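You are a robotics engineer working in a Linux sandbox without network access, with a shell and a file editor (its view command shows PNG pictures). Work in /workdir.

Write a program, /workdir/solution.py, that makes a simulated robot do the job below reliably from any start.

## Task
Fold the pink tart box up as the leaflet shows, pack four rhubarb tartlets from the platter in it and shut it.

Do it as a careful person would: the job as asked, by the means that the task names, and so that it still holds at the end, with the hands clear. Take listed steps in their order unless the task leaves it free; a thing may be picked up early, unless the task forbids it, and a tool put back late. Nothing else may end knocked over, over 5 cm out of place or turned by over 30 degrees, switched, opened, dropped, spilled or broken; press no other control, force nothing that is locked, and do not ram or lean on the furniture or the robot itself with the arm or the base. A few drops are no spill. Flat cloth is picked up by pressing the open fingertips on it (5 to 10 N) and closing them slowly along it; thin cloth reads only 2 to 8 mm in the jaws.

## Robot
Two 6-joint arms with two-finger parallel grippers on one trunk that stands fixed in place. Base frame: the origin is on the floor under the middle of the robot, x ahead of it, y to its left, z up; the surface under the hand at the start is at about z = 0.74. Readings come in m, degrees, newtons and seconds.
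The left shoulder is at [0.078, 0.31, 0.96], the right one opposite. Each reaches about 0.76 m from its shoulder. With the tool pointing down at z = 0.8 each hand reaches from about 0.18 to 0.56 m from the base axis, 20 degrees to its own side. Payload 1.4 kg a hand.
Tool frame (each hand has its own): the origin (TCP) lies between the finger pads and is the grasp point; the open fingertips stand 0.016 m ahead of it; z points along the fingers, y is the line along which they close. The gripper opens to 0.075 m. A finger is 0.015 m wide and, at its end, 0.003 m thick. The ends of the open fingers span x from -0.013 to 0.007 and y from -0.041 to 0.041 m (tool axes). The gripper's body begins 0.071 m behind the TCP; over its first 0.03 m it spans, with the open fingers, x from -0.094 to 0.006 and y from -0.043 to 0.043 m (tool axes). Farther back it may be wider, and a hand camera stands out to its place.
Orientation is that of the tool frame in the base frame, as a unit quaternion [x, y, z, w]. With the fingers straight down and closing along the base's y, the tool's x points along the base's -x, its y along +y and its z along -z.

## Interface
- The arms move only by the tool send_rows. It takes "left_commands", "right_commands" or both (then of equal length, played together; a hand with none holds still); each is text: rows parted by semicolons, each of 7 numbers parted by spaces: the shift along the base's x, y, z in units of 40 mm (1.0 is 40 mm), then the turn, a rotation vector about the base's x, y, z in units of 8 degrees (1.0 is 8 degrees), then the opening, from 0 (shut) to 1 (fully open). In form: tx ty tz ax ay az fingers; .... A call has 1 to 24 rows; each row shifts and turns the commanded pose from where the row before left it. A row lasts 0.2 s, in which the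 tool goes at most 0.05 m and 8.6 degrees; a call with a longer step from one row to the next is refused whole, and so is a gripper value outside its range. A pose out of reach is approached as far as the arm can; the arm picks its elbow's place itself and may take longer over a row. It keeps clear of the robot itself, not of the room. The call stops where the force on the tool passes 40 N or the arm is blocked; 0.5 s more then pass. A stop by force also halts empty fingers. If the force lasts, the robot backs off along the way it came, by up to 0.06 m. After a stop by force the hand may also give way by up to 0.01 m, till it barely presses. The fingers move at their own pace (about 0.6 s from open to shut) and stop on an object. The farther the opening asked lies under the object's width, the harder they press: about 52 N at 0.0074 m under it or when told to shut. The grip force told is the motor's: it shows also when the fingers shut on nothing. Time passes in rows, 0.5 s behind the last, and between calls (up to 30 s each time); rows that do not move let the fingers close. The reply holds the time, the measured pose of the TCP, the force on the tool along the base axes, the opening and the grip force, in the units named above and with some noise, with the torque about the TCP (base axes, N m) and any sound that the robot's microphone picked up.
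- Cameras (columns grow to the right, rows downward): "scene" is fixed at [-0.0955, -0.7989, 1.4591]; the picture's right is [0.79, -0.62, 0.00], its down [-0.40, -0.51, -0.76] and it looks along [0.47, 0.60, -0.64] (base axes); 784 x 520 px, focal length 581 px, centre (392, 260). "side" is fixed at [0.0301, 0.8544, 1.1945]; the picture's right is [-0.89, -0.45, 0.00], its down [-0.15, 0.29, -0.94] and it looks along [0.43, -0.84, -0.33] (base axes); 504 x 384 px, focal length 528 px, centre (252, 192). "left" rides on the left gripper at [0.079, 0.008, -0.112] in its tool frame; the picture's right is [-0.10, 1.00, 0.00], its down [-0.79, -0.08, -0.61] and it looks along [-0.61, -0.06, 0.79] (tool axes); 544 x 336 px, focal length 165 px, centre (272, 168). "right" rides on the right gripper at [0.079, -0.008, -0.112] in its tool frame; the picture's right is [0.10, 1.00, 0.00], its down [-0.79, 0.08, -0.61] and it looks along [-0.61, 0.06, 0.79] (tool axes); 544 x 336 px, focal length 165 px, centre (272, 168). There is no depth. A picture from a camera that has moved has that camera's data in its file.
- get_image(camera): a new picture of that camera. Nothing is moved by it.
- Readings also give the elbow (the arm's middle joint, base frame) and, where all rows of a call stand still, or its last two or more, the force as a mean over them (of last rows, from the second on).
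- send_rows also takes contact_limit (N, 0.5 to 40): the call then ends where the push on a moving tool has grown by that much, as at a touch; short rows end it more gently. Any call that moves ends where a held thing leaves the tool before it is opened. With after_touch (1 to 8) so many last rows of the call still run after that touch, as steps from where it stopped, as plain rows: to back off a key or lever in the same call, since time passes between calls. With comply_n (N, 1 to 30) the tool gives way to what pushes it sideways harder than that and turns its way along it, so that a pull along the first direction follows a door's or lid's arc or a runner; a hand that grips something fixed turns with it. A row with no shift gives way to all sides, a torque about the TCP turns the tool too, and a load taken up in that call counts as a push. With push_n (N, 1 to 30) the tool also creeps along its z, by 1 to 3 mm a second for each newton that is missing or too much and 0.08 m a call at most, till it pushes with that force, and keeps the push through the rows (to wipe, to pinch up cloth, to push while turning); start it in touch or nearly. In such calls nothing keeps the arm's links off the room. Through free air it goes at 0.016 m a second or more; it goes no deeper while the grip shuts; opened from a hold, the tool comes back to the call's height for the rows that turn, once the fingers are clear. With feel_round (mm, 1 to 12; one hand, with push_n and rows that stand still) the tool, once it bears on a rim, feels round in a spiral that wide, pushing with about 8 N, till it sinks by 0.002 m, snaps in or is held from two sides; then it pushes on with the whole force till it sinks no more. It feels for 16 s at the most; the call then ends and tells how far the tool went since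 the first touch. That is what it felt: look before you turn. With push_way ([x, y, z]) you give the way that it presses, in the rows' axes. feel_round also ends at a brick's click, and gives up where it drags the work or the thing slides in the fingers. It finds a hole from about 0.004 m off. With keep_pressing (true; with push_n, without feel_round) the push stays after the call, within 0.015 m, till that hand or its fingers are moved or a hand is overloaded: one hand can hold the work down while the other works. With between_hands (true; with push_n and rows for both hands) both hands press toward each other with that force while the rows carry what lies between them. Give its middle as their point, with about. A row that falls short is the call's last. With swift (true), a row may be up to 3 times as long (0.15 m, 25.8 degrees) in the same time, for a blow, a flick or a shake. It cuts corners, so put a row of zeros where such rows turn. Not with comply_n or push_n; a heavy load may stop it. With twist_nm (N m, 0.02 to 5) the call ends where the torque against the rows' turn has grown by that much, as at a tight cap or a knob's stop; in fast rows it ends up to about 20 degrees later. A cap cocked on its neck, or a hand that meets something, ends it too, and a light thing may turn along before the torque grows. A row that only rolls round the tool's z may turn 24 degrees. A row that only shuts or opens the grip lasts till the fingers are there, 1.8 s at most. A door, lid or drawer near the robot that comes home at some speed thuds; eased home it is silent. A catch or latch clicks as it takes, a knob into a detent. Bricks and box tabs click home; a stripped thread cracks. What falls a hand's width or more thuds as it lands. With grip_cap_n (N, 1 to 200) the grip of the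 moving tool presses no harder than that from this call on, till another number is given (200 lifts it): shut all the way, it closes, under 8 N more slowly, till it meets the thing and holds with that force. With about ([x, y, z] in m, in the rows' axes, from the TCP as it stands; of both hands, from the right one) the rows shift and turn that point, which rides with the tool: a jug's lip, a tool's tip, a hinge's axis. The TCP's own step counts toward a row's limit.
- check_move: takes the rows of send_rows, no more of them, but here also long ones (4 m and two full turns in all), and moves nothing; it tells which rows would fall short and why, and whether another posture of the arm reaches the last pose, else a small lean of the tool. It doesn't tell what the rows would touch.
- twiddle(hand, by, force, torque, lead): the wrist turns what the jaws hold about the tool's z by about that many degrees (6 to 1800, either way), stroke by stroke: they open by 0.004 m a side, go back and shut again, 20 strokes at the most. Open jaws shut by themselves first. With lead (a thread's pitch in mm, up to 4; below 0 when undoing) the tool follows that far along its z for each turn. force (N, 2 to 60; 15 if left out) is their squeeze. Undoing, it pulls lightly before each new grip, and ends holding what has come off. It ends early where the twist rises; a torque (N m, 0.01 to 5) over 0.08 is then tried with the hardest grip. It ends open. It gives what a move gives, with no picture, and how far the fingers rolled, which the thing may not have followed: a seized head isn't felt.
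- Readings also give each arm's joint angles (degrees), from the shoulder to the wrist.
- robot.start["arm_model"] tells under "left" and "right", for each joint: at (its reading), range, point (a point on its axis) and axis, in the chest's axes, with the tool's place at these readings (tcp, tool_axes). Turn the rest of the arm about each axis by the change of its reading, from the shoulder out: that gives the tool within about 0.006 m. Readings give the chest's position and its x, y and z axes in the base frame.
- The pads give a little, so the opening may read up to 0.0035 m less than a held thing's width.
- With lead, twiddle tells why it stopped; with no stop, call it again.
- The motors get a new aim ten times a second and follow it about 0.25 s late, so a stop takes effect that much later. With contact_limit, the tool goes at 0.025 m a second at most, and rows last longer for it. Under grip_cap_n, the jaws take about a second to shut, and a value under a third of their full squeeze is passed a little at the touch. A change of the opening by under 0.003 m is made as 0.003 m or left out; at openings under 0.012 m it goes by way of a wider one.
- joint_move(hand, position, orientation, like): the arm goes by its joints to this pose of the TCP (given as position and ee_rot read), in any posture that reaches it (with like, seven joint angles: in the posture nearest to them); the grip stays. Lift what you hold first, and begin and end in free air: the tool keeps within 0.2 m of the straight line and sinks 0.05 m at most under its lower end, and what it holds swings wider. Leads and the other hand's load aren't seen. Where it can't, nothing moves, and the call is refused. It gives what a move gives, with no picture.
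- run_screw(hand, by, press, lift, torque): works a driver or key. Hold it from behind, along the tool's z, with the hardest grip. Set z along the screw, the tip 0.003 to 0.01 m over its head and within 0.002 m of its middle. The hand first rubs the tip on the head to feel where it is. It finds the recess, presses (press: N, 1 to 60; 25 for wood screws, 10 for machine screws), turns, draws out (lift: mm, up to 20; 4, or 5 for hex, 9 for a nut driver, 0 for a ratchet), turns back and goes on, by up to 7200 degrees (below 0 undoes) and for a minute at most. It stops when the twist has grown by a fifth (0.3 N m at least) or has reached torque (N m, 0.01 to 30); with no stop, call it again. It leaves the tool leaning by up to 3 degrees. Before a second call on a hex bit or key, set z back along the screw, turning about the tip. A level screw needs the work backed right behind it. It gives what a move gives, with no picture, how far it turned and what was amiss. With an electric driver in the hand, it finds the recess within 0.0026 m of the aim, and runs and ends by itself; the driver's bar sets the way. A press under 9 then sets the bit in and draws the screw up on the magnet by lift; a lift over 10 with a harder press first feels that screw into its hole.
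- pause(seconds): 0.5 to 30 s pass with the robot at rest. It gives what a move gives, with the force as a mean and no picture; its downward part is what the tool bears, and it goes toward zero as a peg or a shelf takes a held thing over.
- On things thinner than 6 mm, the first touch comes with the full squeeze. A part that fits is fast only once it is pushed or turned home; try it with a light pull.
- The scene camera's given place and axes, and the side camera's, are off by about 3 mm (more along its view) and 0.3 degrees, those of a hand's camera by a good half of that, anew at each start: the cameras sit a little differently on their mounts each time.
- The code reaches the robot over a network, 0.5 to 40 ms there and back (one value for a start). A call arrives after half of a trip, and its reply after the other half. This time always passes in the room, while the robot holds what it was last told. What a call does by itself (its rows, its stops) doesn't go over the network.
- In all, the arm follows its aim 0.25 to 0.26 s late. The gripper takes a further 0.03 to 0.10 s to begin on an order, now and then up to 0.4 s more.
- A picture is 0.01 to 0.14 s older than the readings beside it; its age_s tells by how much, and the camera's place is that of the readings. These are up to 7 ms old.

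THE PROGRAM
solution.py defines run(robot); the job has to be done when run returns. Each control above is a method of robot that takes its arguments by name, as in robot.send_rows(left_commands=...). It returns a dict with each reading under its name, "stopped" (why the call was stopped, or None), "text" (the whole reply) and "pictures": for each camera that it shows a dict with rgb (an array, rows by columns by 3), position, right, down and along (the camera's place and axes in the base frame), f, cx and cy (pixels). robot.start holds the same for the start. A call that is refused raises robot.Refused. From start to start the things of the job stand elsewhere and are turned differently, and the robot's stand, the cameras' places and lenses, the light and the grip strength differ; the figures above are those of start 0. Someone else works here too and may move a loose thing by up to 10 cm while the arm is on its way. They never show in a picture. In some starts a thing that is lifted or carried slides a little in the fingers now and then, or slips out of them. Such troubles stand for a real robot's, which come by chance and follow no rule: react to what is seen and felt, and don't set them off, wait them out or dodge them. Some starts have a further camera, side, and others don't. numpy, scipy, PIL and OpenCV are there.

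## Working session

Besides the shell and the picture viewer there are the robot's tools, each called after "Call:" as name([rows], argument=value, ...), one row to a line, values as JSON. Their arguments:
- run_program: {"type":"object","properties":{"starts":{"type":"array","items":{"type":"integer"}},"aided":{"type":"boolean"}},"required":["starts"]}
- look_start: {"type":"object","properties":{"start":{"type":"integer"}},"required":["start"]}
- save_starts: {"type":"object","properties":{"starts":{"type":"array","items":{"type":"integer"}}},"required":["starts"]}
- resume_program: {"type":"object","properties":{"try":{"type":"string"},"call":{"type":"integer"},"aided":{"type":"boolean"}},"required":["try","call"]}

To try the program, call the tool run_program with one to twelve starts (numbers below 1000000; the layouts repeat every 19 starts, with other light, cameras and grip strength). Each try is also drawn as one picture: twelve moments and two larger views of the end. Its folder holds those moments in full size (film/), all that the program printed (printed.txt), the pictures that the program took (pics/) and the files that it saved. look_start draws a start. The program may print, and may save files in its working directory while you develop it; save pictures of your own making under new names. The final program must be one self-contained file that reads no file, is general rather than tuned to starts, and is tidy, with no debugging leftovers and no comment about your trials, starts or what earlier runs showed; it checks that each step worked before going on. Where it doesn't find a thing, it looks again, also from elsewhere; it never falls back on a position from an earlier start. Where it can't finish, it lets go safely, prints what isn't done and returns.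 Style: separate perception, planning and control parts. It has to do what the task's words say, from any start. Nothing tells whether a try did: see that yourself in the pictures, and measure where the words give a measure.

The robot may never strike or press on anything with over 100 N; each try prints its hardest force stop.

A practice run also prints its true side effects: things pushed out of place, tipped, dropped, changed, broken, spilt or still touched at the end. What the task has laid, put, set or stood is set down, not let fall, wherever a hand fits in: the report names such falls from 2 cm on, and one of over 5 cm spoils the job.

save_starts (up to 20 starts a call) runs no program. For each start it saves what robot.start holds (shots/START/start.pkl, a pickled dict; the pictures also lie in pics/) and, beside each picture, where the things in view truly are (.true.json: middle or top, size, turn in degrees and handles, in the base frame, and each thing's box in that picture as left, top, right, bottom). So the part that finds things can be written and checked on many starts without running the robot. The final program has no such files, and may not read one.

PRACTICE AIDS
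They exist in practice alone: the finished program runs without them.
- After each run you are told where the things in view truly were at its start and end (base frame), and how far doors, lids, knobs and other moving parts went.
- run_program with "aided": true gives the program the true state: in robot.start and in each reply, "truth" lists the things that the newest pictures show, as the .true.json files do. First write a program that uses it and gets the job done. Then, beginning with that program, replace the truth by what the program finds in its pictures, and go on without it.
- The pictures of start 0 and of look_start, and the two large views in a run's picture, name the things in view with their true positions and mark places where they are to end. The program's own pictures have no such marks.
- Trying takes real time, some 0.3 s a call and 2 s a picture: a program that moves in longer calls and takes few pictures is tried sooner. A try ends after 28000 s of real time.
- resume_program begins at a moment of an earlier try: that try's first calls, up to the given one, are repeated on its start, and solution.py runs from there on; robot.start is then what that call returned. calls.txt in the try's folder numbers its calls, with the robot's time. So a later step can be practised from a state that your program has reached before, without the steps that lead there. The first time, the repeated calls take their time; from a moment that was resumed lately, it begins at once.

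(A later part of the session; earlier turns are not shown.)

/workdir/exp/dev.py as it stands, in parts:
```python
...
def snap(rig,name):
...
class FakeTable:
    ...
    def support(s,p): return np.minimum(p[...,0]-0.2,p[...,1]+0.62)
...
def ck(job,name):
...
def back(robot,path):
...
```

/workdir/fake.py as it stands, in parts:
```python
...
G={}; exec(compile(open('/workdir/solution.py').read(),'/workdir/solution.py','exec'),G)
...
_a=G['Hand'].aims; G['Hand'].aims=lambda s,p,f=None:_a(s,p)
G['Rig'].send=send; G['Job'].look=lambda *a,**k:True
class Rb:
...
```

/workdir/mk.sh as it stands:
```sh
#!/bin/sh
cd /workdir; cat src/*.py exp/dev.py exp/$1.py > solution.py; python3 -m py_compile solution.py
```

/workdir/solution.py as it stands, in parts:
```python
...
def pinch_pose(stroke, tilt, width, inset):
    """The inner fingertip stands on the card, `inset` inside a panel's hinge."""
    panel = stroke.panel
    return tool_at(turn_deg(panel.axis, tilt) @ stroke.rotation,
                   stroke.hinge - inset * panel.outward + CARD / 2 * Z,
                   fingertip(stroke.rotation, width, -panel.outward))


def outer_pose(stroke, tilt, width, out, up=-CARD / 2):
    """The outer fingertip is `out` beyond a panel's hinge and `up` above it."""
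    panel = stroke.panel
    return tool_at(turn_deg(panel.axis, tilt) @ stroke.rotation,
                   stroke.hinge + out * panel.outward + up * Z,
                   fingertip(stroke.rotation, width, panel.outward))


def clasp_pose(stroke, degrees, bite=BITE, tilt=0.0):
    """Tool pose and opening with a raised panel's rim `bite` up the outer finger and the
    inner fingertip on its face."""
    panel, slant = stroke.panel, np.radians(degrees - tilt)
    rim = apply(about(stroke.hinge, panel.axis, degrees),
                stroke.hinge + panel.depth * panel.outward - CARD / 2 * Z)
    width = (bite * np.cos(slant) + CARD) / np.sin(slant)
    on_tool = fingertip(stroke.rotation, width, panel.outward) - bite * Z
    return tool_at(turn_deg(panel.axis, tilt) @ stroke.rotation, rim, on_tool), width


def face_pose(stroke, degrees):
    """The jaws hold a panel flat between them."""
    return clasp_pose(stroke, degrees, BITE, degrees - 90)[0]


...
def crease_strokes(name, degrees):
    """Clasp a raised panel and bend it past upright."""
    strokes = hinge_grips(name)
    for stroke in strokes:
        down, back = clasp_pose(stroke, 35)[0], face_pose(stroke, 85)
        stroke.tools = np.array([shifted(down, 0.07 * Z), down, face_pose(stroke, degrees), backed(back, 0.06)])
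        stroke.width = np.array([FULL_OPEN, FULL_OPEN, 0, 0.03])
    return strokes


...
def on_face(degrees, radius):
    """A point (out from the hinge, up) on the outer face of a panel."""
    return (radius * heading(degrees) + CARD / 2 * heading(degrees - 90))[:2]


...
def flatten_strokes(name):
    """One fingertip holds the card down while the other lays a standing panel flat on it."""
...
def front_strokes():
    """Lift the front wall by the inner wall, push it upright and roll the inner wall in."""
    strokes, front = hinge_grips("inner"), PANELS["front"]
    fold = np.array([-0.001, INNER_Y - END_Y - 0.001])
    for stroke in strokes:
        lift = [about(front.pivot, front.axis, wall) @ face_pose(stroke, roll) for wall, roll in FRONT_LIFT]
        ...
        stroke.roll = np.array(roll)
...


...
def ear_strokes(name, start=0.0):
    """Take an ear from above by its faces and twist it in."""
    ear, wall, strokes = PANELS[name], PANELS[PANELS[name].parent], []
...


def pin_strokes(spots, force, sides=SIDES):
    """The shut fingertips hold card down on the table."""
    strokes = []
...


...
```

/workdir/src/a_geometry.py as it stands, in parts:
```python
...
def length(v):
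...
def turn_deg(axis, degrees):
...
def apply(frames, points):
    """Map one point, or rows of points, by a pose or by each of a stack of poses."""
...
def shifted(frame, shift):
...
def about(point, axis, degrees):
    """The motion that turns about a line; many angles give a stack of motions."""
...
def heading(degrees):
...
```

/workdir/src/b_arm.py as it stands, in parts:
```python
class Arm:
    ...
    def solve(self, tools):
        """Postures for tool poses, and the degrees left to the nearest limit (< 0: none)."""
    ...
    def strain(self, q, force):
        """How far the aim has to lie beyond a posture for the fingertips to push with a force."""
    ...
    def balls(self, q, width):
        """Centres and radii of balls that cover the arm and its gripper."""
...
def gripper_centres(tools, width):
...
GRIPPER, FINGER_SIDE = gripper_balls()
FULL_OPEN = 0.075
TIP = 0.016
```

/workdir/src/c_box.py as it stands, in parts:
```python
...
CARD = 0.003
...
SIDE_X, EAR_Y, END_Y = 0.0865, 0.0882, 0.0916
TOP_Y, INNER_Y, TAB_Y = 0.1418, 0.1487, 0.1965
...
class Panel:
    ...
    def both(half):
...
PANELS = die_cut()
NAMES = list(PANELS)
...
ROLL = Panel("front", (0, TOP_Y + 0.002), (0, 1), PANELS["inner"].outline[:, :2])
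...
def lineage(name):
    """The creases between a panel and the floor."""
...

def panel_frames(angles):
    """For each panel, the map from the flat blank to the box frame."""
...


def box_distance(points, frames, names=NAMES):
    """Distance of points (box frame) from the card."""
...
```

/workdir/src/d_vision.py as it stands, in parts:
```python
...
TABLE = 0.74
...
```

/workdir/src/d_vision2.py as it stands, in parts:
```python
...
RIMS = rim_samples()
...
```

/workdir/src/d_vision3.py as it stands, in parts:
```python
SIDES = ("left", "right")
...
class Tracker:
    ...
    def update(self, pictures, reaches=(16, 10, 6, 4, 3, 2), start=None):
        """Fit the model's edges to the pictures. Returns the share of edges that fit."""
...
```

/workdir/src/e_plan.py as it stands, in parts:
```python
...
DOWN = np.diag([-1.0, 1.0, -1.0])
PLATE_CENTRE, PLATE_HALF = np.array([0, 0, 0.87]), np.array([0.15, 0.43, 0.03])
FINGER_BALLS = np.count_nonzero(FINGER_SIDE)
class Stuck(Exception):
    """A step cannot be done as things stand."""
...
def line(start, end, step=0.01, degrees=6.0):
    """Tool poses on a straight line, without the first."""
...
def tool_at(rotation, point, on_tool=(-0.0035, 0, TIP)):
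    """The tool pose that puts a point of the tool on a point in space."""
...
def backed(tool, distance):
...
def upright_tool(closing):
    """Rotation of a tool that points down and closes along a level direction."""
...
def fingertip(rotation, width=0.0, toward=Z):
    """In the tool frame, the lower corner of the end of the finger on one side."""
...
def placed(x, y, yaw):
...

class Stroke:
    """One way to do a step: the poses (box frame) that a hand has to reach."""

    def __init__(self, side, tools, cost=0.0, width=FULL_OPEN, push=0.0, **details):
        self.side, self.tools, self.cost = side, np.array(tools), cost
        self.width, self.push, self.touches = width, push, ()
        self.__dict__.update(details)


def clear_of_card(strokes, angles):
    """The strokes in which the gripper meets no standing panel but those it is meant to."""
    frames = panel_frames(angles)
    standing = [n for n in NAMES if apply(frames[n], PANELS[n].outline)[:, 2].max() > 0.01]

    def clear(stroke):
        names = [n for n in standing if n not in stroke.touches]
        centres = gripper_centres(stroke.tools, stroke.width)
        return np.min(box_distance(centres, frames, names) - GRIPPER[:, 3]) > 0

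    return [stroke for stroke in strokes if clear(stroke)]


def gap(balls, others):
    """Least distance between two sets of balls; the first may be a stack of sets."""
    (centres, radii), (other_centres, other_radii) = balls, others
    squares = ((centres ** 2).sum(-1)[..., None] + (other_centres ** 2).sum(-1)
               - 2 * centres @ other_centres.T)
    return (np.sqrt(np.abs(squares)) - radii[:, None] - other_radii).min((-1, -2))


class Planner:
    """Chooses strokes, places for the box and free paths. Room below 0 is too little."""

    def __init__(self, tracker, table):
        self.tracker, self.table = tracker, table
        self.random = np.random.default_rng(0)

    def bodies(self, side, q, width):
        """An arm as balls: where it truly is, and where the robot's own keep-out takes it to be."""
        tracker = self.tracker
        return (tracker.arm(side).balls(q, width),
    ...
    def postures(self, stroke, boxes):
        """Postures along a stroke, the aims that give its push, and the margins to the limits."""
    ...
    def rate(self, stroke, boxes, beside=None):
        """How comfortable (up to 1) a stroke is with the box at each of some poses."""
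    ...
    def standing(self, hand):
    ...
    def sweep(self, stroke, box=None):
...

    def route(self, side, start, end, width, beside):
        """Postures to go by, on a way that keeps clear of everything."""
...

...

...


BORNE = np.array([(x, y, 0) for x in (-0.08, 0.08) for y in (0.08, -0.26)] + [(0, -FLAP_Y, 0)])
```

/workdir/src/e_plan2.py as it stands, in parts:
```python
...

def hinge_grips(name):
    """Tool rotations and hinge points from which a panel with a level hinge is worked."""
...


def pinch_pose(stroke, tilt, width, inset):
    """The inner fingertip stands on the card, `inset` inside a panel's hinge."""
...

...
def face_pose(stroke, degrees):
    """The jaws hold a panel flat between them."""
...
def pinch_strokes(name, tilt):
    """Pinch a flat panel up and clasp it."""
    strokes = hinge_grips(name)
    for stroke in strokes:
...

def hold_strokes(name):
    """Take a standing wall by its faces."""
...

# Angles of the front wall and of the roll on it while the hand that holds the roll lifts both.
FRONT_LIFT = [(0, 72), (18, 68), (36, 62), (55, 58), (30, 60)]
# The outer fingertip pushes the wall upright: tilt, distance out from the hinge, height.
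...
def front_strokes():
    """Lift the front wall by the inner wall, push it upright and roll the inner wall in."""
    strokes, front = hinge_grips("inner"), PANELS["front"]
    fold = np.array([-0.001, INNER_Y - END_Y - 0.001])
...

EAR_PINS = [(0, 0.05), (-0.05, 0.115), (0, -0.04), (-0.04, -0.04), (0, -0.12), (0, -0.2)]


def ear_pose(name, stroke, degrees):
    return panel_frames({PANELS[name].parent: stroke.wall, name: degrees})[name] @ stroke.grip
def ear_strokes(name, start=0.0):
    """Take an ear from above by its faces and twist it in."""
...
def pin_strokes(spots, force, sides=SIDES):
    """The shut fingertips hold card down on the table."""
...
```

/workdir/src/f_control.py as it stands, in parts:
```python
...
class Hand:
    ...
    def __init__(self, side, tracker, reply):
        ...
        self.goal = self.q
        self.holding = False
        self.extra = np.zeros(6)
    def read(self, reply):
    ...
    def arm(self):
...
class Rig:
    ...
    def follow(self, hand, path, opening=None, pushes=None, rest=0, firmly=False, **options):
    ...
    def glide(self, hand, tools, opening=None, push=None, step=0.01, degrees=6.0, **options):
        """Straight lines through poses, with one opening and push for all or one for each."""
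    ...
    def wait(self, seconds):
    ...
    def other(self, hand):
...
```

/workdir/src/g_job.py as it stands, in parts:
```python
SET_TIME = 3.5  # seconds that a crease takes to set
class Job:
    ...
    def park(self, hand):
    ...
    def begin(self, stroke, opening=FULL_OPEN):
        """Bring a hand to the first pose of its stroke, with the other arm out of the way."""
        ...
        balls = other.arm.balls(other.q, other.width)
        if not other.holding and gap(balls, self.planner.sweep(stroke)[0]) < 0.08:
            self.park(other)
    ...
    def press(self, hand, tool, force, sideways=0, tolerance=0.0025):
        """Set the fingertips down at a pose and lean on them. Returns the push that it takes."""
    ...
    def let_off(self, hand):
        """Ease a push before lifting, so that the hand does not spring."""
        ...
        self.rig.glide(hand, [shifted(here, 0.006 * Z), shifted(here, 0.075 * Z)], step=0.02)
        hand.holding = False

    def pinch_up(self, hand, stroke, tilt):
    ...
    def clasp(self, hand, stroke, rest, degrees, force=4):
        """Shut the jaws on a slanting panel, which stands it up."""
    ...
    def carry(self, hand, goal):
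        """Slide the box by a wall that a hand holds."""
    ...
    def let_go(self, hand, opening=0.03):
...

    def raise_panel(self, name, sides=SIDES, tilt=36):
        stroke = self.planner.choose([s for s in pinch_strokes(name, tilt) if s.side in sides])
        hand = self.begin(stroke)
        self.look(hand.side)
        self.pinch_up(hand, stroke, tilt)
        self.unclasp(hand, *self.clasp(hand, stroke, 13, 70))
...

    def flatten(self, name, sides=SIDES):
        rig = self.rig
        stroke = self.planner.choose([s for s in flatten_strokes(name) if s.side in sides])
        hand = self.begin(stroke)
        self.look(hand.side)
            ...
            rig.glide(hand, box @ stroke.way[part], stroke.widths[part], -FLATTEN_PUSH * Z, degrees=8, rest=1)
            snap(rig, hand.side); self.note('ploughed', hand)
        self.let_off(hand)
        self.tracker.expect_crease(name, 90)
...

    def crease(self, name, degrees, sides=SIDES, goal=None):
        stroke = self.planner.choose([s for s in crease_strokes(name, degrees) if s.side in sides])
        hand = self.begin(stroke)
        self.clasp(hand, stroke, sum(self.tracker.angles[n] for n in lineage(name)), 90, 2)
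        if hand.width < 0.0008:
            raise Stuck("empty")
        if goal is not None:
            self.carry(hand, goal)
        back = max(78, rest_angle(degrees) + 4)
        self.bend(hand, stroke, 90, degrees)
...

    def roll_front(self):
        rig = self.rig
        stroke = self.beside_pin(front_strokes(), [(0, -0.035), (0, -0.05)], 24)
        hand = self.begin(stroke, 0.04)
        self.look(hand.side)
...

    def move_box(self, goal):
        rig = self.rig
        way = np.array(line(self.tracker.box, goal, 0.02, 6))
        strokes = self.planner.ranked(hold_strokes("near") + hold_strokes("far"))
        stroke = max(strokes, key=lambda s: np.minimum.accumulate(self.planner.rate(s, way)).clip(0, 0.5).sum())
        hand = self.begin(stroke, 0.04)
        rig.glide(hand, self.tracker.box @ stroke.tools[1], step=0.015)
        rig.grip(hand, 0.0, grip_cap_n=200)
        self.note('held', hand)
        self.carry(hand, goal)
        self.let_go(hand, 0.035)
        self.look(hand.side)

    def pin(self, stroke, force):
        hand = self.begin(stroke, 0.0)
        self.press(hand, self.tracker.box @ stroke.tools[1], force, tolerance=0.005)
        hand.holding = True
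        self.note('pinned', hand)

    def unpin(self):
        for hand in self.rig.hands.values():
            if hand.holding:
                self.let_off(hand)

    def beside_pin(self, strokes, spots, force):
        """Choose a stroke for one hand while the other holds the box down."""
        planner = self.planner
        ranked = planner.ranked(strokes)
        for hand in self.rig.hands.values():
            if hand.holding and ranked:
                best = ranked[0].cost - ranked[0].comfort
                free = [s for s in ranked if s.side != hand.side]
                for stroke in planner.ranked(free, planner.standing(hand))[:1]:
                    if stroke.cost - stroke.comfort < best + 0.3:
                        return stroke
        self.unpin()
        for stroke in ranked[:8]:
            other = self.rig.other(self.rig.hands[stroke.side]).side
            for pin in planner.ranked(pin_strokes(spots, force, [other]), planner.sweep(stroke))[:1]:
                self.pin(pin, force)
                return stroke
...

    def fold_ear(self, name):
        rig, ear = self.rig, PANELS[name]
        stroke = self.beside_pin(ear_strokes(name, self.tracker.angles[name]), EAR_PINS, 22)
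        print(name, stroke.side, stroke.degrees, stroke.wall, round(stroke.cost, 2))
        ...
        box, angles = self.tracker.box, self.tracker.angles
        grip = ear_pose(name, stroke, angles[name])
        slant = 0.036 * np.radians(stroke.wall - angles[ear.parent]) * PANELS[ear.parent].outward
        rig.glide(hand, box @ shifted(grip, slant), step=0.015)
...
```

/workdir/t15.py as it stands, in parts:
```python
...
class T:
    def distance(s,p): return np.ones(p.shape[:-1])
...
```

```bash
cd /workdir; python3 - <<'E'
s=open('src/e_plan2.py').read()
s=s.replace("EAR_PINS = [(0, 0.05), (-0.05, 0.115), (0, -0.04), (-0.04, -0.04), (0, -0.12), (0, -0.2)]\n\n\n","")
a=s.index('def hinge_grips'); b=s.index('def pinch_pose')
s=s[:a]+'''def hinge_grips(name, leans=(12, 24), along=0.025):
    """Tool rotations and hinge points from which a panel with a level hinge is worked."""
    panel = ROLL if name == "inner" else PANELS[name]
    return [Stroke(side, [], 0.3 * (lean / leans[-1]) ** 2 + 0.08 * abs(place), name=name, panel=panel,
                   touches=[n for n in NAMES if name in lineage(n)] + lineage(name),
                   rotation=turn_deg(panel.outward, lean) @ upright_tool(flip * panel.outward),
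                   hinge=panel.pivot + place * along * panel.axis)
            for side, flip, lean, place in itertools.product(
                SIDES, (1, -1), [0, *leans, *np.negative(leans)], (0, 1, -1))]


'''+s[b:]
s=s.replace('''    """Pinch a flat panel up and clasp it."""
    strokes = hinge_grips(name)''','''    """Pinch a flat panel up and clasp it."""
    strokes = hinge_grips(name, along=0.015 if name == "inner" else 0.03)''')
a=s.index('def hold_strokes'); b=s.index('# Angles of the front wall')
s=s[:a]+'''def hold_strokes(name, angles):
    """Take a standing panel by its faces."""
    strokes = hinge_grips(name, (20, 40), 0.06 if name == "inner" else 0.04)
    for stroke in strokes:
        grip = face_pose(stroke, slope_of(name, angles) + 3)
        stroke.tools, stroke.width = np.array([backed(grip, 0.05), grip]), np.array([0.04, 0.01])
    return strokes


'''+s[b:]
s=s.replace("FRONT_LIFT = [(0, 72), (18, 68), (36, 62), (55, 58), (30, 60)]","FRONT_LIFT = [(0, 68), (14, 70), (28, 64), (40, 54), (20, 60)]")
s=s.replace('strokes, front = hinge_grips("inner"), PANELS["front"]','strokes, front = hinge_grips("inner", along=0.015), PANELS["front"]')
open('src/e_plan2.py','w').write(s)

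s=open('src/c_box.py').read()
s=s.replace('def panel_frames','''def slope_of(name, angles):
    """How far a panel with a level hinge is turned up from the table."""
    return sum(angles[n] for n in lineage(name) if PANELS[n].axis @ PANELS[name].axis > 0.5)


def panel_frames''')
open('src/c_box.py','w').write(s)

s=open('src/g_job.py').read()
a=s.index('    def move_box'); b=s.index('    def fold_ear')
s=s[:a]+'''    def move_box(self, goal):
        self.release()
        way, angles = np.array(line(self.tracker.box, goal, 0.02, 6)), self.tracker.angles
        strokes = self.planner.ranked(hold_strokes("near", angles) + hold_strokes("far", angles))
        stroke = max(strokes, key=lambda s: np.minimum.accumulate(self.planner.rate(s, way)).clip(0, 0.5).sum())
        self.carry(self.hold(stroke), goal)
        self.release()

    def hold(self, stroke):
        """Steady the box: pin it on the table, or grip one of its panels."""
        force = np.max(stroke.push)
        hand = self.begin(stroke, 0.0 if force else 0.04)
        self.look(hand.side)
        tool = self.tracker.box @ stroke.tools[1]
        if force:
            self.press(hand, tool, force, tolerance=0.005)
        else:
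            self.rig.glide(hand, tool, step=0.015)
            self.rig.grip(hand, 0.0, grip_cap_n=200)
        hand.holding = stroke
        self.note('held', hand)
        return hand

    def release(self):
        for hand in self.rig.hands.values():
            if hand.holding:
                if np.any(hand.holding.push):
                    self.let_off(hand)
                else:
                    self.let_go(hand)
                hand.holding = None
                self.look(hand.side)

    def with_holder(self, strokes, holders):
        """Choose a stroke for one hand, and steady the box with the other."""
        planner = self.planner
        ranked = planner.ranked(strokes)
        for hand in self.rig.hands.values():
            if hand.holding and ranked:
                best = ranked[0].cost - ranked[0].comfort
                free = [s for s in ranked if s.side != hand.side]
                for stroke in planner.ranked(free, planner.standing(hand))[:1]:
                    if stroke.cost - stroke.comfort < best + 0.5:
                        return stroke
        self.release()
        holders = planner.ranked(holders)
        for stroke in ranked[:12]:
            others = [h for h in holders if h.side != stroke.side]
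            for holder in planner.ranked(others, planner.sweep(stroke))[:1]:
                self.hold(holder)
                return stroke
        raise Stuck("the hands cannot hold and fold the box where it lies")

'''+s[b:]
s=s.replace("self.beside_pin(ear_strokes(name, self.tracker.angles[name]), EAR_PINS, 22)","self.with_holder(ear_strokes(name, self.tracker.angles[name]), hold_strokes(\"inner\", self.tracker.angles))")
s=s.replace("stroke = self.beside_pin(front_strokes(), [(0, -0.035), (0, -0.05)], 24)","self.release()\n        stroke = self.with_holder(front_strokes(), pin_strokes([(0, -0.035), (0, -0.05), (0, -0.125)], 24))")
s=s.replace("        hand.holding = False\n","").replace("sum(self.tracker.angles[n] for n in lineage(name))","slope_of(name, self.tracker.angles)")
open('src/g_job.py','w').write(s)
s=open('src/f_control.py').read().replace("self.holding = False","self.holding = None"); open('src/f_control.py','w').write(s)
s=open('fake.py').read().replace("G['Rig'].send=send;","G['Rig'].send=send; G['Rig'].wait=lambda s,t:setattr(s.robot,'t',s.robot.t+t);"); open('fake.py','w').write(s)
E
cat > exp/e21.py <<'E'
def run(robot):
    job=back(robot,'044_start16/inner')
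    job.move_box(placed(.38,-.28,np.radians(-1)))
    for n in ('near back ear','far back ear','far front ear'):
        job.fold_ear(n)
    job.move_box(placed(.40,-.22,np.radians(12)))
    job.fold_ear('near front ear')
    job.release(); ck(job,'ears0')
    job.move_box(placed(.35,-.2,np.radians(20)))
    ck(job,'ears')
    job.roll_front(); job.release(); ck(job,'rolled')
E
./mk.sh e21; python3 fake.py | tail -52
```

```text
near back ear right 142 86 0.0
200 gripped -89,-116,20 t3.9 w2.0 F1,0,-1 g0 b
201 twisted -70,-67,22 t-3.4 w2.0 F1,0,-1 g0 b
203 free -66,-90,93 t0.0 w30.0 F1,0,-1 g0 b
far back ear right 142 86 0.0
206 gripped 89,-128,21 t3.8 w2.0 F1,0,-1 g0 b
207 twisted 66,-62,22 t-3.1 w2.0 F1,0,-1 g0 b
209 free 56,-89,93 t-0.1 w30.0 F1,0,-1 g0 b
213 held -46,157,28 t23.3 w2.0 F0,0,0 g0 b
far front ear right 142 81 0.0
216 gripped 91,125,20 t-8.8 w2.0 F1,0,-1 g0 b
217 twisted 68,60,24 t7.0 w2.0 F1,0,-1 g0 b
219 free 65,86,95 t-0.1 w30.0 F1,0,-1 g0 b
224 held -90,-2,26 t-9.2 w2.0 F1,0,-1 g0 b
225 carried -90,-2,25 t-9.1 w2.0 F1,0,-1 g0 b
229 held 45,156,28 t-23.3 w2.0 F0,0,0 g0 b
near front ear right 142 86 0.2
232 gripped -88,114,19 t-3.9 w2.0 F1,0,-1 g0 b
233 twisted -71,64,21 t3.1 w2.0 F1,0,-1 g0 b
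235 free -79,88,89 t-0.2 w30.0 F1,0,-1 g0 b
CHECKPOINT ears0 call 236 t 123.2
N=78 F=77 top=1 in=63 flap=91 NF=84 NB=84 FF=84 FB=84 NW=92 FW=90
239 held -91,0,25 t9.1 w2.0 F1,0,-1 g0 b
240 carried -91,0,25 t9.3 w2.0 F1,0,-1 g0 b
CHECKPOINT ears call 241 t 131.9
N=78 F=77 top=1 in=63 flap=91 NF=84 NB=84 FF=84 FB=84 NW=92 FW=90
245 held 0,-50,-4 t-0.0 w2.0 F1,0,-1 g0 b
249 lift 4,147,42 t5.6 w2.0 F0,0,0 g0 b
250 lift 5,137,55 t-2.0 w2.0 F0,0,0 g0 b
251 lift 5,129,64 t-4.0 w2.0 F0,0,0 g0 b
253 free 16,155,97 t9.9 w30.0 F0,0,0 g0 b
CHECKPOINT lifted call 253 t 157.00000000000003
N=78 F=77 top=1 in=63 flap=91 NF=84 NB=84 FF=84 FB=84 NW=92 FW=90
256 shove 8,107,36 t44.7 w75.0 F0,0,0 g0 b
258 shove 10,92,51 t45.2 w75.0 F0,0,0 g0 b
260 shove 9,81,61 t48.2 w75.0 F0,0,0 g0 b
262 shove 10,73,63 t51.8 w75.0 F0,0,0 g0 b
264 roll 10,76,56 t49.2 w55.9 F0,0,0 g0 b
266 roll 10,73,48 t33.2 w49.3 F0,0,0 g0 b
268 roll 10,75,39 t18.8 w39.9 F0,0,0 g0 b
270 roll 10,79,32 t8.5 w27.9 F0,0,0 g0 b
272 roll 10,86,28 t5.8 w14.6 F0,0,0 g0 b
274 shut 10,86,28 t5.8 w2.0 F0,0,0 g0 b
CHECKPOINT shut call 274 t 168.50000000000003
N=78 F=77 top=1 in=63 flap=91 NF=84 NB=84 FF=84 FB=84 NW=92 FW=90
276 rock 8,87,22 t-6.4 w2.0 F0,0,0 g0 b
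278 rock 11,90,24 t6.1 w2.0 F0,0,0 g0 b
280 rock 8,89,22 t-0.4 w2.0 F0,0,0 g0 b
281 free 25,89,93 t-0.1 w40.0 F0,0,0 g0 b
CHECKPOINT rolled call 283 t 175.9
N=78 F=77 top=1 in=63 flap=91 NF=84 NB=84 FF=84 FB=84 NW=92 FW=90
cpu 5.0
```

Call:
resume_program(try="runs/044_start16", call=188, aided=true)

```text
start 16: the program crashed; ended at 410 s after 32 calls; force stops 0; side effects: none; picture: runs/047_start16/film.png
truly, at the start (base frame, m): pink tart box middle [0.365, -0.046, 0.741], turned -169.0 degrees; rhubarb tartlet middle [0.386, 0.232, 0.76], turned -79.0 degrees; pink tart box inside top [0.365, -0.047, 0.743], turned -169.0 degrees; rhubarb tartlet middle [0.37, 0.319, 0.76], turned -42.0 degrees; rhubarb tartlet middle [0.294, 0.215, 0.76], turned -5.0 degrees; rhubarb tartlet middle [0.278, 0.302, 0.76], turned 32.0 degrees; pink tart box right front ear middle [0.233, 0.049, 0.741], turned to -0.0 degrees (shut 90.0, open 0.0); pink tart box front wall middle [0.343, 0.069, 0.741], turned to -0.0 degrees (shut 90.0, open 0.0); pink tart box wall top middle [0.338, 0.097, 0.741], turned to -0.0 degrees (shut 90.0, open 0.0); pink tart box inner wall middle [0.333, 0.124, 0.741], turned to 0.0 degrees (shut 90.0, open 0.0); pink tart box right side middle [0.255, -0.066, 0.741], turned to 0.0 degrees (shut 90.0, open 0.0); platter middle [0.332, 0.267, 0.744], turned 101.0 degrees; pink tart box left front ear middle [0.453, 0.09, 0.741], turned to -0.0 degrees (shut 90.0, open 0.0); pink tart box left side middle [0.474, -0.025, 0.741], turned to 0.0 degrees (shut 90.0, open 0.0); pink tart box right back ear middle [0.276, -0.18, 0.741], turned to 0.0 degrees (shut 90.0, open 0.0); pink tart box back wall middle [0.386, -0.161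, 0.741], turned to -0.0 degrees (shut 90.0, open 0.0)
truly, at the end (base frame, m): pink tart box middle [0.374, -0.287, 0.742], turned 180.0 degrees; rhubarb tartlet middle [0.386, 0.232, 0.76], turned -79.0 degrees; pink tart box inside top [0.374, -0.289, 0.743], turned 180.0 degrees; rhubarb tartlet middle [0.37, 0.319, 0.76], turned -42.0 degrees; rhubarb tartlet middle [0.294, 0.215, 0.76], turned -5.0 degrees; rhubarb tartlet middle [0.278, 0.302, 0.76], turned 32.0 degrees; pink tart box left back ear middle [0.439, -0.38, 0.772], turned to 81.6 degrees (shut 90.0, open 0.0); pink tart box inner wall middle [0.375, -0.128, 0.764], turned to 63.1 degrees (shut 90.0, open 0.0); pink tart box wall top middle [0.375, -0.142, 0.742], turned to 2.2 degrees (shut 90.0, open 0.0); pink tart box back wall middle [0.374, -0.404, 0.741], turned to 0.0 degrees (shut 90.0, open 0.0); pink tart box front wall middle [0.375, -0.17, 0.742], turned to -0.0 degrees (shut 90.0, open 0.0); pink tart box left side middle [0.466, -0.288, 0.766], turned to 76.9 degrees (shut 90.0, open 0.0); pink tart box right front ear middle [0.283, -0.169, 0.766], turned to -1.2 degrees (shut 90.0, open 0.0); pink tart box right back ear middle [0.309, -0.38, 0.772], turned to 80.7 degrees (shut 90.0, open 0.0); pink tart box left front ear middle [0.467, -0.17, 0.766], turned to -0.9 degrees (shut 90.0, open 0.0); pink tart box left lid wing middle [0.455, -0.519, 0.761], turned to 90.2 degrees (shut 90.0, open 0.0)
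truly, parts that move: pink tart box right front ear turns from 90 (shut) to 0 (open) degrees: -0 at the start, -1.3 to -0 on the way, -1.2 at the end; pink tart box front wall turns from 90 (shut) to 0 (open) degrees: -0 at the start, -1.7 to 0.3 on the way, -0 at the end; pink tart box wall top turns from 90 (shut) to 0 (open) degrees: -0 at the start, -0 to 2.2 on the way, 2.2 at the end; pink tart box inner wall turns from 90 (shut) to 0 (open) degrees: 0 at the start, 0 to 65.2 on the way, 63.1 at the end; pink tart box right side turns from 90 (shut) to 0 (open) degrees: 0 at the start, 0 to 85.8 on the way, 78.5 at the end; pink tart box left front ear turns from 90 (shut) to 0 (open) degrees: -0 at the start, -0.9 to -0 on the way, -0.9 at the end; pink tart box left side turns from 90 (shut) to 0 (open) degrees: 0 at the start, 0 to 87.1 on the way, 76.9 at the end; pink tart box right back ear turns from 90 (shut) to 0 (open) degrees: 0 at the start, -1.3 to 140.7 on the way, 80.7 at the end
L0.2 192 held 91,0,25 t-10.7 w2.0 F-2,0,4 g59 b-2,-2,0 F=79
193 carried 91,0,25 t-12.5 w2.0 F-5,1,2 g59 b-3,-2,0 F=78
L0.3 L0.3 200 held -2,157,26 t-23.3 w2.0 F-3,3,1 g59 b1,-1,0
near back ear right 142 86 0.0
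L0.5 204 gripped -90,-116,19 t4.0 w2.0 F-2,0,0 g59 b-2,0,0 in=65 N=86
206 twisted -67,-69,24 t-4.4 w2.0 F3,0,-2 g60 b1,-2,1 NB=141 bk=-2
L0.6 209 free -64,-89,95 t-0.2 w29.9 F-1,0,-1 g0 b-1,-1,0 NB=81 N=78
far back ear right 142 86 0.0
L0.4 213 gripped 91,-125,22 t3.4 w2.0 F3,0,-1 g59 b0,0,1 top=2 fr=-2 bk=0 F=87
215 twisted 67,-58,25 t-2.8 w2.0 F1,0,0 g59 b0,-1,1 FB=142 fr=0
L0.6 218 free 54,-90,91 t-0.1 w29.9 F-1,0,-1 g0 b-1,-1,1 FB=82 F=77
L0.3 Traceback (most recent call last):
  File "<frozen runpy>", line 203, in _run_module_as_main
  File "<frozen runpy>", line 88, in _run_code
  File "solution.py", line 1564, in run
    job.fold_ear(n)
    ~~~~~~~~~~~~^^^
  File "solution.py", line 1440, in fold_ear
    stroke = self.with_holder(ear_strokes(name, self.tracker.angles[name]), hold_strokes("inner", self.tracker.angles))
  File "solution.py", line 1436, in with_holder
    raise Stuck("the hands cannot hold and fold the box where it lies")
<run_path>.Stuck: the hands cannot hold and fold the box where it lies
```

```bash
cd /workdir
python3 - <<'E'
s=open('src/e_plan.py').read()
a=s.index('class Stroke:')
s=s[:a]+'''class Stroke:
    """One way to do a step: the poses (box frame) that a hand has to reach."""

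    def __init__(self, side, cost=0.0, touches=(), **details):
        self.side, self.cost, self.touches = side, cost, list(touches)
        self.__dict__.update(details)

    def through(self, tools, width=FULL_OPEN, push=0.0):
        """Set the poses, with the opening and the downward push at each."""
        self.tools = np.array(tools)
        self.width, self.push = (np.broadcast_to(value, len(self.tools)) for value in (width, push))
        return self


class Step:
    """The strokes that can do a step, and those with which the other hand can steady the box."""

    def __init__(self, angles, strokes, holders=None):
        self.strokes = clear_of_card(strokes, angles)
        self.holders = holders and clear_of_card(holders, angles)


def clear_of_card(strokes, angles):
    """The strokes in which the gripper meets no standing panel but those it is meant to."""
    frames = panel_frames(angles)
    standing = [n for n in NAMES if apply(frames[n], PANELS[n].outline)[:, 2].max() > 0.01]

    def clear(stroke):
        names = [n for n in standing if n not in stroke.touches]
        centres = gripper_centres(stroke.tools, stroke.width)
        return np.min(box_distance(centres, frames, names) - GRIPPER[:, 3]) > 0

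    return [stroke for stroke in strokes if clear(stroke)]


def gap(balls, others):
    """Least distance between two sets of balls; the first may be a stack of sets."""
    (centres, radii), (other_centres, other_radii) = balls, others
    squares = ((centres ** 2).sum(-1)[..., None] + (other_centres ** 2).sum(-1)
               - 2 * centres @ other_centres.T)
    return (np.sqrt(np.abs(squares)) - radii[:, None] - other_radii).min((-1, -2))


def merged(centres, radii):
    return centres.reshape(-1, 3), np.resize(radii, centres.size // 3)


class Planner:
    """Chooses strokes, places for the box and free paths. Room below 0 is too little."""
    PLACES = np.array(list(itertools.product(
        np.arange(0.28, 0.47, 0.02), np.arange(-0.39, -0.05, 0.03), np.radians(np.arange(-40, 33, 8)))))
    BORNE = np.array([(x, y, 0) for x in (-0.06, 0.06) for y in (0.08, -0.2)])
    SPARE = 0.35

    def __init__(self, tracker, table):
        self.tracker, self.table = tracker, table
        self.random = np.random.default_rng(0)

    def bodies(self, side, q, width):
        """An arm as balls: where it truly is, and where the robot's own keep-out takes it to be."""
        tracker = self.tracker
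        return (tracker.arm(side).balls(q, width),
                tracker.arms[side].balls(q - tracker[side, "zero"], width))

    def room(self, side, q, width, beside=None, aim=False):
        """Spare distance of an arm from the robot, the table and what stands on it."""
        true, read = self.bodies(side, q, width)
        centres, radii = read[0][..., 3:, :], read[1][3:]
        plate = length(np.maximum(np.abs(centres - PLATE_CENTRE) - PLATE_HALF, 0)) - 0.02
        rooms = [(np.minimum(plate, length(centres[..., :2]) - 0.06) - radii).min(-1)]
        if beside is not None:
            rooms.append(gap(read, beside[1]) - 0.008)
        if not aim:
            centres, radii = true
            rooms.append((self.table.distance(centres) - 0.01 - radii).min(-1))
            rooms.append((centres[..., 2] - radii)[..., :-FINGER_BALLS].min(-1) - TABLE - CARD)
            if beside is not None:
                rooms.append(gap(true, beside[0]) - 0.004)
        return np.min(rooms, 0)

    def aims(self, stroke, q):
        """The aims that give a stroke's push in its postures."""
        return q + self.tracker.arm(stroke.side).strain(q, -np.outer(stroke.push, Z))

    def rate(self, stroke, boxes, beside=None):
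        """How comfortable (up to 1) a stroke is with the box at each of some poses."""
        q, margin = self.tracker.arm(stroke.side).solve(boxes[:, None] @ stroke.tools)
        score = np.minimum((margin.min(1) - 2) / 8, 1)
        score[np.abs(np.diff(q, axis=1)).max((1, 2), initial=0) > 2] = -9
        fit = score > 0
        if fit.any():
            q = q[fit]
            room = self.room(stroke.side, q, stroke.width, beside)
            if stroke.push.any():
                room = np.minimum(
                    room, self.room(stroke.side, self.aims(stroke, q), stroke.width, beside, True))
            score[fit] = np.minimum(score[fit], room.min(1) / 0.015)
        return score

    def obstacle(self, side, q, aims, width):
        """An arm in some postures as one obstacle for the other."""
        return (merged(*self.bodies(side, q, width)[0]),
                merged(*self.bodies(side, np.array([q, aims]), width)[1]))

    def standing(self, hand):
        return self.obstacle(hand.side, hand.q, hand.q + hand.aim - hand.motors, hand.width)

    def sweep(self, stroke, box):
        q = self.tracker.arm(stroke.side).solve(box @ stroke.tools)[0]
        return self.obstacle(stroke.side, q, self.aims(stroke, q), stroke.width)

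    def ranked(self, strokes, box, beside=None, spare=0.0):
        """The possible strokes, best first."""
        rates = [(self.rate(stroke, box[None], beside)[0], stroke) for stroke in strokes]
        return [s for rate, s in sorted(rates, key=lambda r: r[1].cost - r[0]) if rate > spare]

    def choose(self, step, box, spare=0.0):
        """The best stroke of a step and its holder, or None."""
        strokes = self.ranked(step.strokes, box, spare=spare)
        if step.holders is None:
            return (strokes[0], None) if strokes else None
        holders = self.ranked(step.holders, box, spare=spare)
        for stroke in strokes[:10]:
            others = [holder for holder in holders if holder.side != stroke.side]
            for holder in self.ranked(others, box, self.sweep(stroke, box), spare):
                return stroke, holder
        return None

    def free_places(self):
        """The places (x, y, yaw) to which the box can slide, and what is bad about each."""
        now, frames = self.tracker["place"], panel_frames(self.tracker.angles)
        rim = np.vstack([apply(frames[name], RIMS[name][0][::6]) for name in NAMES])
        places = np.vstack([now, self.PLACES])
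        ways = np.array([[placed(*p) for p in np.linspace(now, place, 6)] for place in places])
        clear = self.table.distance(apply(ways, rim)).min(-1)
        borne = self.table.support(apply(ways[:, -1], self.BORNE)).min(-1)
        free = (clear.min(1) >= min(clear[0, 0], 0.015) - 0.003) & (clear[:, -1] > 0.015) & (borne > -0.04)
        free[0] = True
        cost = length((places - now) * (1, 1, 0.2)) - 25 * np.minimum(borne, 0)
        cost[1:] += 0.3
        return places[free], cost[free]

    def best_place(self, steps):
        """A pose of the box that suits the first step and, if it can, those that follow."""
        places, cost = self.free_places()
        boxes = np.array([placed(*place) for place in places])
        gains, parts = [], []
        for k, step in enumerate(steps):
            groups = [step.strokes, step.holders or []]
            rates = [np.reshape([self.rate(s, boxes) for s in group], (-1, len(boxes))) for group in groups]
            gain = np.zeros(len(boxes))
            for stroke, rate in zip(step.strokes, rates[0]):
                others = [holder.side != stroke.side for holder in groups[1]]
                if step.holders is not None:
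                    rate = np.minimum(rate, rates[1][others].max(0, initial=0))
                gain = np.maximum(gain, (rate > self.SPARE) * (2 + rate - stroke.cost))
            gains.append((gain + 20 * (gain > 0) * (k == 0)) * 0.8 ** k)
            parts.append([list(zip(group, rate)) for group, rate in zip(groups, rates)])
        gains, checked = np.array(gains), set()
        while True:
            score = (gains * np.cumprod(gains > 0, 0)).sum(0) - cost
            best = score.argmax()
            if gains[0, best] == 0:
                raise Stuck("there is no place on the table where the hands can do it")
            if best in checked:
                return boxes[best]
            checked.add(best)
            for k, step in enumerate(steps):
                if step.holders is not None and gains[:k + 1, best].all():
                    part = copy.copy(step)
                    part.strokes, part.holders = (
                        [s for s, rate in group if rate[best] > self.SPARE] for group in parts[k])
                    if not self.choose(part, boxes[best], self.SPARE):
                        gains[k] *= np.minimum(1, 0.9 + 2 * length((places - places[best]) * (1, 0.5, 0.15)))
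                        gains[k, best] = 0

'''+s[s.index('    def route('):s.index('BORNE = np.array')].rstrip()+'\n\n\n'
open('src/e_plan.py','w').write(s)
E
cat > src/e_plan2.py <<'E'
BITE = 0.024
PINCH_PUSH, PIN_PUSH = 26, 24


def hinge_grips(name, leans=(12, 24), places=(0, 0.025, -0.025)):
    """Tool rotations and hinge points from which a panel with a level hinge is worked."""
    panel = ROLL if name == "inner" else PANELS[name]
    return [Stroke(side, 0.3 * (lean / leans[-1]) ** 2 + 2 * abs(along),
                   [n for n in NAMES if name in lineage(n)] + lineage(name), name=name, panel=panel,
                   rotation=turn_deg(panel.outward, lean) @ upright_tool(flip * panel.outward),
                   hinge=panel.pivot + along * np.abs(panel.axis))
            for side, flip, lean, along in itertools.product(
                SIDES, (1, -1), [0, *leans, *np.negative(leans)], places)]


def pinch_pose(stroke, tilt, width, inset):
    """The inner fingertip stands on the card, `inset` inside a panel's hinge."""
    panel = stroke.panel
    return tool_at(turn_deg(panel.axis, tilt) @ stroke.rotation,
                   stroke.hinge - inset * panel.outward + CARD / 2 * Z,
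                   fingertip(stroke.rotation, width, -panel.outward))


def outer_pose(stroke, tilt, width, out, up=-CARD / 2):
    """The outer fingertip is `out` beyond a panel's hinge and `up` above it."""
    panel = stroke.panel
    return tool_at(turn_deg(panel.axis, tilt) @ stroke.rotation,
                   stroke.hinge + out * panel.outward + up * Z,
                   fingertip(stroke.rotation, width, panel.outward))


def span_poses(stroke, tips):
    """Tool poses and openings for pairs of inner and outer fingertip places (out, up)."""
    inner, outer = np.swapaxes(tips, 0, 1)
    out, up = (outer - inner).T
    widths, tilts = np.hypot(out, up), np.degrees(np.arctan2(up, out))
    return np.array([outer_pose(stroke, *row) for row in np.c_[tilts, widths, outer]]), widths


def on_face(degrees, radius):
    """A point (out from the hinge, up) on the outer face of a panel."""
    return (radius * heading(degrees) + CARD / 2 * heading(degrees - 90))[:2]


def clasp_pose(stroke, degrees, bite=BITE, tilt=0.0):
    """Tool pose and opening with a raised panel's rim `bite` up the outer finger and the
    inner fingertip on its face."""
    panel, slant = stroke.panel, np.radians(degrees - tilt)
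    rim = apply(about(stroke.hinge, panel.axis, degrees),
                stroke.hinge + panel.depth * panel.outward - CARD / 2 * Z)
    width = (bite * np.cos(slant) + CARD) / np.sin(slant)
    on_tool = fingertip(stroke.rotation, width, panel.outward) - bite * Z
    return tool_at(turn_deg(panel.axis, tilt) @ stroke.rotation, rim, on_tool), width


def face_pose(stroke, degrees):
    """The jaws hold a panel flat between them."""
    return clasp_pose(stroke, degrees, BITE, degrees - 90)[0]


def pinch_step(angles, name):
    """Pinch a flat panel up and clasp it."""
    strokes = hinge_grips(name)
    for stroke in strokes:
        stroke.tilt = 48 if name == "inner" else 36
        down = outer_pose(stroke, -4, FULL_OPEN, stroke.panel.depth + 0.009)
        stroke.through([shifted(down, 0.07 * Z), down, pinch_pose(stroke, stroke.tilt, 0.05, 0),
                        face_pose(stroke, 90)],
                       [FULL_OPEN, FULL_OPEN, 0.06, 0.03], [0, PINCH_PUSH, PINCH_PUSH, 0])
    return Step(angles, strokes)


def crease_step(angles, name, degrees):
    """Clasp a raised panel and bend it past upright."""
    strokes = hinge_grips(name)
    for stroke in strokes:
        down, back = clasp_pose(stroke, 35)[0], face_pose(stroke, 82)
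        stroke.through([shifted(down, 0.07 * Z), down, face_pose(stroke, degrees), backed(back, 0.06)],
                       [FULL_OPEN, FULL_OPEN, 0, 0.03])
    return Step(angles, strokes)


def flatten_step(angles, name, degrees):
    """One fingertip holds the card down while the other lays a standing panel over on it."""
    strokes = hinge_grips(name)
    depth = PANELS[name].depth
    inner = np.array([-depth - 0.004, CARD / 2])
    outers = [inner + FULL_OPEN * heading(tilt)[:2] for tilt in (4, 12)]
    outers += [on_face(*point) for point in np.linspace((90, 0.55 * depth), (degrees, 0.7 * depth), 8)]
    for stroke in strokes:
        stroke.way, stroke.widths = span_poses(stroke, [(inner, outer) for outer in outers])
        stroke.through([shifted(stroke.way[0], 0.07 * Z), *stroke.way[[0, 5, -1]]],
                       stroke.widths[[0, 0, 5, -1]], [0, PIN_PUSH, PIN_PUSH, PIN_PUSH])
    return Step(angles, strokes)


def hold_strokes(name, degrees, places=(0, 0.05, -0.05)):
    """Take a standing panel by its faces."""
    strokes = hinge_grips(name, (20, 40), places)
    for stroke in strokes:
        grip = face_pose(stroke, degrees)
        stroke.through([backed(grip, 0.06), grip], [0.04, 0.01])
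    return strokes


def pin_strokes(spots):
    """The shut fingertips hold card down on the table."""
    strokes = []
    for side, spot, yaw, lean in itertools.product(SIDES, spots, range(-90, 91, 30), (0, 25, 50)):
        rotation = turn_deg(Z, yaw) @ DOWN @ turn_deg(Y, -lean)
        down = tool_at(rotation, (*spot, CARD / 2), fingertip(rotation))
        strokes.append(Stroke(side, 0.004 * lean).through([shifted(down, 0.075 * Z), down], 0, [0, PIN_PUSH]))
    return strokes


def ear_pose(stroke, degrees):
    return panel_frames({stroke.wall: stroke.upright, stroke.name: degrees})[stroke.name] @ stroke.grip


def ear_step(angles, name):
    """Take an ear from above by its faces and twist it in."""
    ear, strokes = PANELS[name], []
    wall = PANELS[ear.parent]
    spot = wall.pivot + 0.023 * wall.outward + (EAR_Y + 0.033) * ear.outward
    for side, flip, upright, lean, degrees in itertools.product(
            SIDES, (1, -1), (86, 80), (0, 12, -12), (144, 128)):
        rotation = np.array([np.cross(flip * Z, -wall.outward), flip * Z, -wall.outward]).T
        stroke = Stroke(side, abs(lean) / 60 + (144 - degrees) / 40, lineage(name), name=name,
                        wall=ear.parent, upright=upright, degrees=degrees,
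                        grip=tool_at(turn_deg(Z, lean) @ rotation, spot, (-0.008, 0, TIP)))
        tools = [ear_pose(stroke, a) for a in np.linspace(angles[name], degrees, 5)]
        strokes.append(stroke.through([backed(tools[0], 0.05), *tools, backed(tools[2], 0.06)], 0.03))
    other = "far" if ear.parent == "near" else "near"
    places = [0.055] + [0.12] * bool(angles[f"{other} front ear"] < 8)
    return Step(angles, strokes, hold_strokes(other, angles[other] + 3, places)
                + hold_strokes("inner", slope_of("inner", angles) + 3, (0, 0.06, -0.06)))


# Angles of the front wall and of the roll on it while the hand that holds the roll lifts both.
FRONT_LIFT = [(0, 68), (14, 70), (28, 64), (40, 54), (20, 60)]
# The outer fingertip pushes the wall upright: tilt, distance out from the hinge, height.
FRONT_PUSH = [(-45, 0.085, 0.08), (-45, 0.075, 0.009), (-45, 0.04, 0.01), (-45, 0.027, 0.022),
              (-48, 0.014, 0.032), (-52, 0.003, 0.035)]
# The inner fingertip rolls the inner wall in: its direction, the distance of the inner
# fingertip from the fold, and the height of the outer one.
FRONT_ROLL = [(150, 0.04, 0.035), (175, 0.039, 0.034), (200, 0.037, 0.032), (225, 0.034, 0.029),
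              (250, 0.031, 0.026)]


def front_step(angles):
    """Lift the front wall by the inner wall, push it upright and roll the inner wall in."""
    strokes, front = hinge_grips("inner", (15, 30), (0,)), PANELS["front"]
    fold = np.array([-0.001, INNER_Y - END_Y - 0.001])
    for stroke in strokes:
        lift = [about(front.pivot, front.axis, wall) @ face_pose(stroke, roll) for wall, roll in FRONT_LIFT]
        stroke.lift = np.array([backed(lift[0], 0.05), *lift, backed(lift[-1], 0.05)])
        stroke.panel, stroke.hinge = front, front.pivot
        stroke.shove = np.array([outer_pose(stroke, tilt, FULL_OPEN, *at) for tilt, *at in FRONT_PUSH])
        stroke.roll, stroke.widths = span_poses(stroke, [
            (fold + on_face(angle, radius), on_face(90, height)) for angle, radius, height in FRONT_ROLL])
        stroke.through([*stroke.lift, *stroke.shove, *stroke.roll], 0.05)
        stroke.touches += ["near front ear", "far front ear"]
    return Step(angles, strokes, pin_strokes([(0, -0.04), (0, -0.125)]))


E
python3 - <<'E'
s=open('/workdir/src/g_job.py').read()
s=s.replace("self.planner.sweep(stroke)[0]","self.planner.sweep(stroke, self.tracker.box)[0]")
a=s.index('    def raise_panel'); b=s.index('        hand = self.begin(stroke)\n        self.look(hand.side)\n        self.pinch_up')
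s=s[:a]+"    def raise_panel(self, stroke):\n        name, tilt = stroke.name, stroke.tilt\n"+s[b:]
s=s.replace('''    def flatten(self, name, sides=SIDES):
        rig = self.rig
        stroke = self.planner.choose([s for s in flatten_strokes(name) if s.side in sides])
''','''    def flatten(self, stroke):
        rig, name = self.rig, stroke.name
''').replace('''            snap(rig, hand.side); self.note('ploughed', hand)
''','''            if part.start == 6:
                rig.wait(SET_TIME); self.note('ploughed', hand)
''')
s=s.replace('''    def crease(self, name, degrees, sides=SIDES, goal=None):
        stroke = self.planner.choose([s for s in crease_strokes(name, degrees) if s.side in sides])
''','''    def crease(self, stroke, degrees):
        name = stroke.name
''').replace('''        if goal is not None:
            self.carry(hand, goal)
''','')
a=s.index('    def roll_front'); b=s.index('        hand = self.begin(stroke, 0.04)',a)
s=s[:a]+"    def roll_front(self, stroke):\n        rig = self.rig\n"+s[b:]
a=s.index('    def move_box'); b=s.index('    def hold(')
s=s[:a]+'''    def move_box(self, goal):
        """Slide the box toward a pose by one of its side walls."""
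        planner, box, angles = self.planner, self.tracker.box, self.tracker.angles
        way = np.array(line(box, goal, 0.02, 6))
        strokes = [s for name in ("near", "far") if angles[name] > 20 for s in hold_strokes(name, 86)]
        strokes = planner.ranked(clear_of_card(strokes, angles), box)
        reaches = [(np.minimum.accumulate(planner.rate(s, way)) > 0).sum() for s in strokes]
        if not any(reaches):
            raise Stuck("no hand can slide the box")
        stroke, goal = strokes[np.argmax(reaches)], way[max(reaches) - 1]
        self.park(self.rig.other(self.rig.hands[stroke.side]))
        hand = self.begin(stroke)
        self.clasp(hand, stroke, min(angles[stroke.name], 80), 90, 2)
        self.carry(hand, goal)
        self.let_go(hand, 0.06)
        self.look(hand.side)

'''+s[b:]
a=s.index('    def with_holder'); b=s.index('    def fold_ear')
s=s[:a]+'''    def prepare(self, step, later=()):
        """Get the box to where a step can be done and have it steadied. Returns the stroke."""
        planner, tracker = self.planner, self.tracker
        for hand in self.rig.hands.values():
            if hand.holding and any(np.allclose(h.tools, hand.holding.tools, atol=0.1)
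                                    for h in step.holders or []):
                strokes = [s for s in step.strokes if s.side != hand.side]
                for stroke in planner.ranked(strokes, tracker.box, planner.standing(hand)):
                    return stroke
        self.release()
        for _ in range(4):
            choice = planner.choose(step, tracker.box, 0.1)
            if choice:
                if choice[1]:
                    self.hold(choice[1])
                return choice[0]
            t0 = time.time(); goal = planner.best_place([step, *later]); print('goal', goal[:2, 3], round(np.degrees(np.arcsin(goal[1, 0]))), round(time.time() - t0), 's')
            self.move_box(goal)
        raise Stuck("the hands do not reach")

'''+s[b:]
a=s.index('    def fold_ear'); b=s.index('        hand = self.begin(stroke, 0.04)',a)
s=s[:a]+'''    def fold_ear(self, stroke):
        rig, name, ear = self.rig, stroke.name, PANELS[stroke.name]
        print(name, stroke.side, stroke.degrees, stroke.upright, round(stroke.cost, 2))
'''+s[b:].replace("ear_pose(name, stroke,","ear_pose(stroke,").replace("stroke.wall -","stroke.upright -")
open('/workdir/src/g_job.py','w').write(s)
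E
cat > exp/e21.py <<'E'
def run(robot):
    job=back(robot,'044_start16/inner'); A=lambda: job.tracker.angles
    job.flatten(job.prepare(flatten_step(A(),'flap',174)))
    E=['near back ear','far back ear','far front ear','near front ear']
    for k,n in enumerate(E):
        job.fold_ear(job.prepare(ear_step(A(),n),(ear_step(A(),m) for m in E[k+1:])))
    job.release(); ck(job,'ears')
    job.roll_front(job.prepare(front_step(A()))); job.release(); ck(job,'rolled')
E
./mk.sh e21; python3 fake.py | grep -v "shove\|roll \|rock" | tail -52
```

```text
Traceback (most recent call last):
  File "/workdir/fake.py", line 17, in <module>
    t=time.time(); G['run'](Rb()); print('cpu',round(time.time()-t,1))
                   ~~~~~~~~^^^^^^
  File "/workdir/solution.py", line 1613, in run
    job.flatten(job.prepare(flatten_step(A(),'flap',174)))
    ~~~~~~~~~~~^^^^^^^^^^^^^^^^^^^^^^^^^^^^^^^^^^^^^^^^^^^
  File "/workdir/solution.py", line 1366, in flatten
    self.press(hand, self.tracker.box @ stroke.way[0], FLATTEN_PUSH)
                                                       ^^^^^^^^^^^^
NameError: name 'FLATTEN_PUSH' is not defined
```

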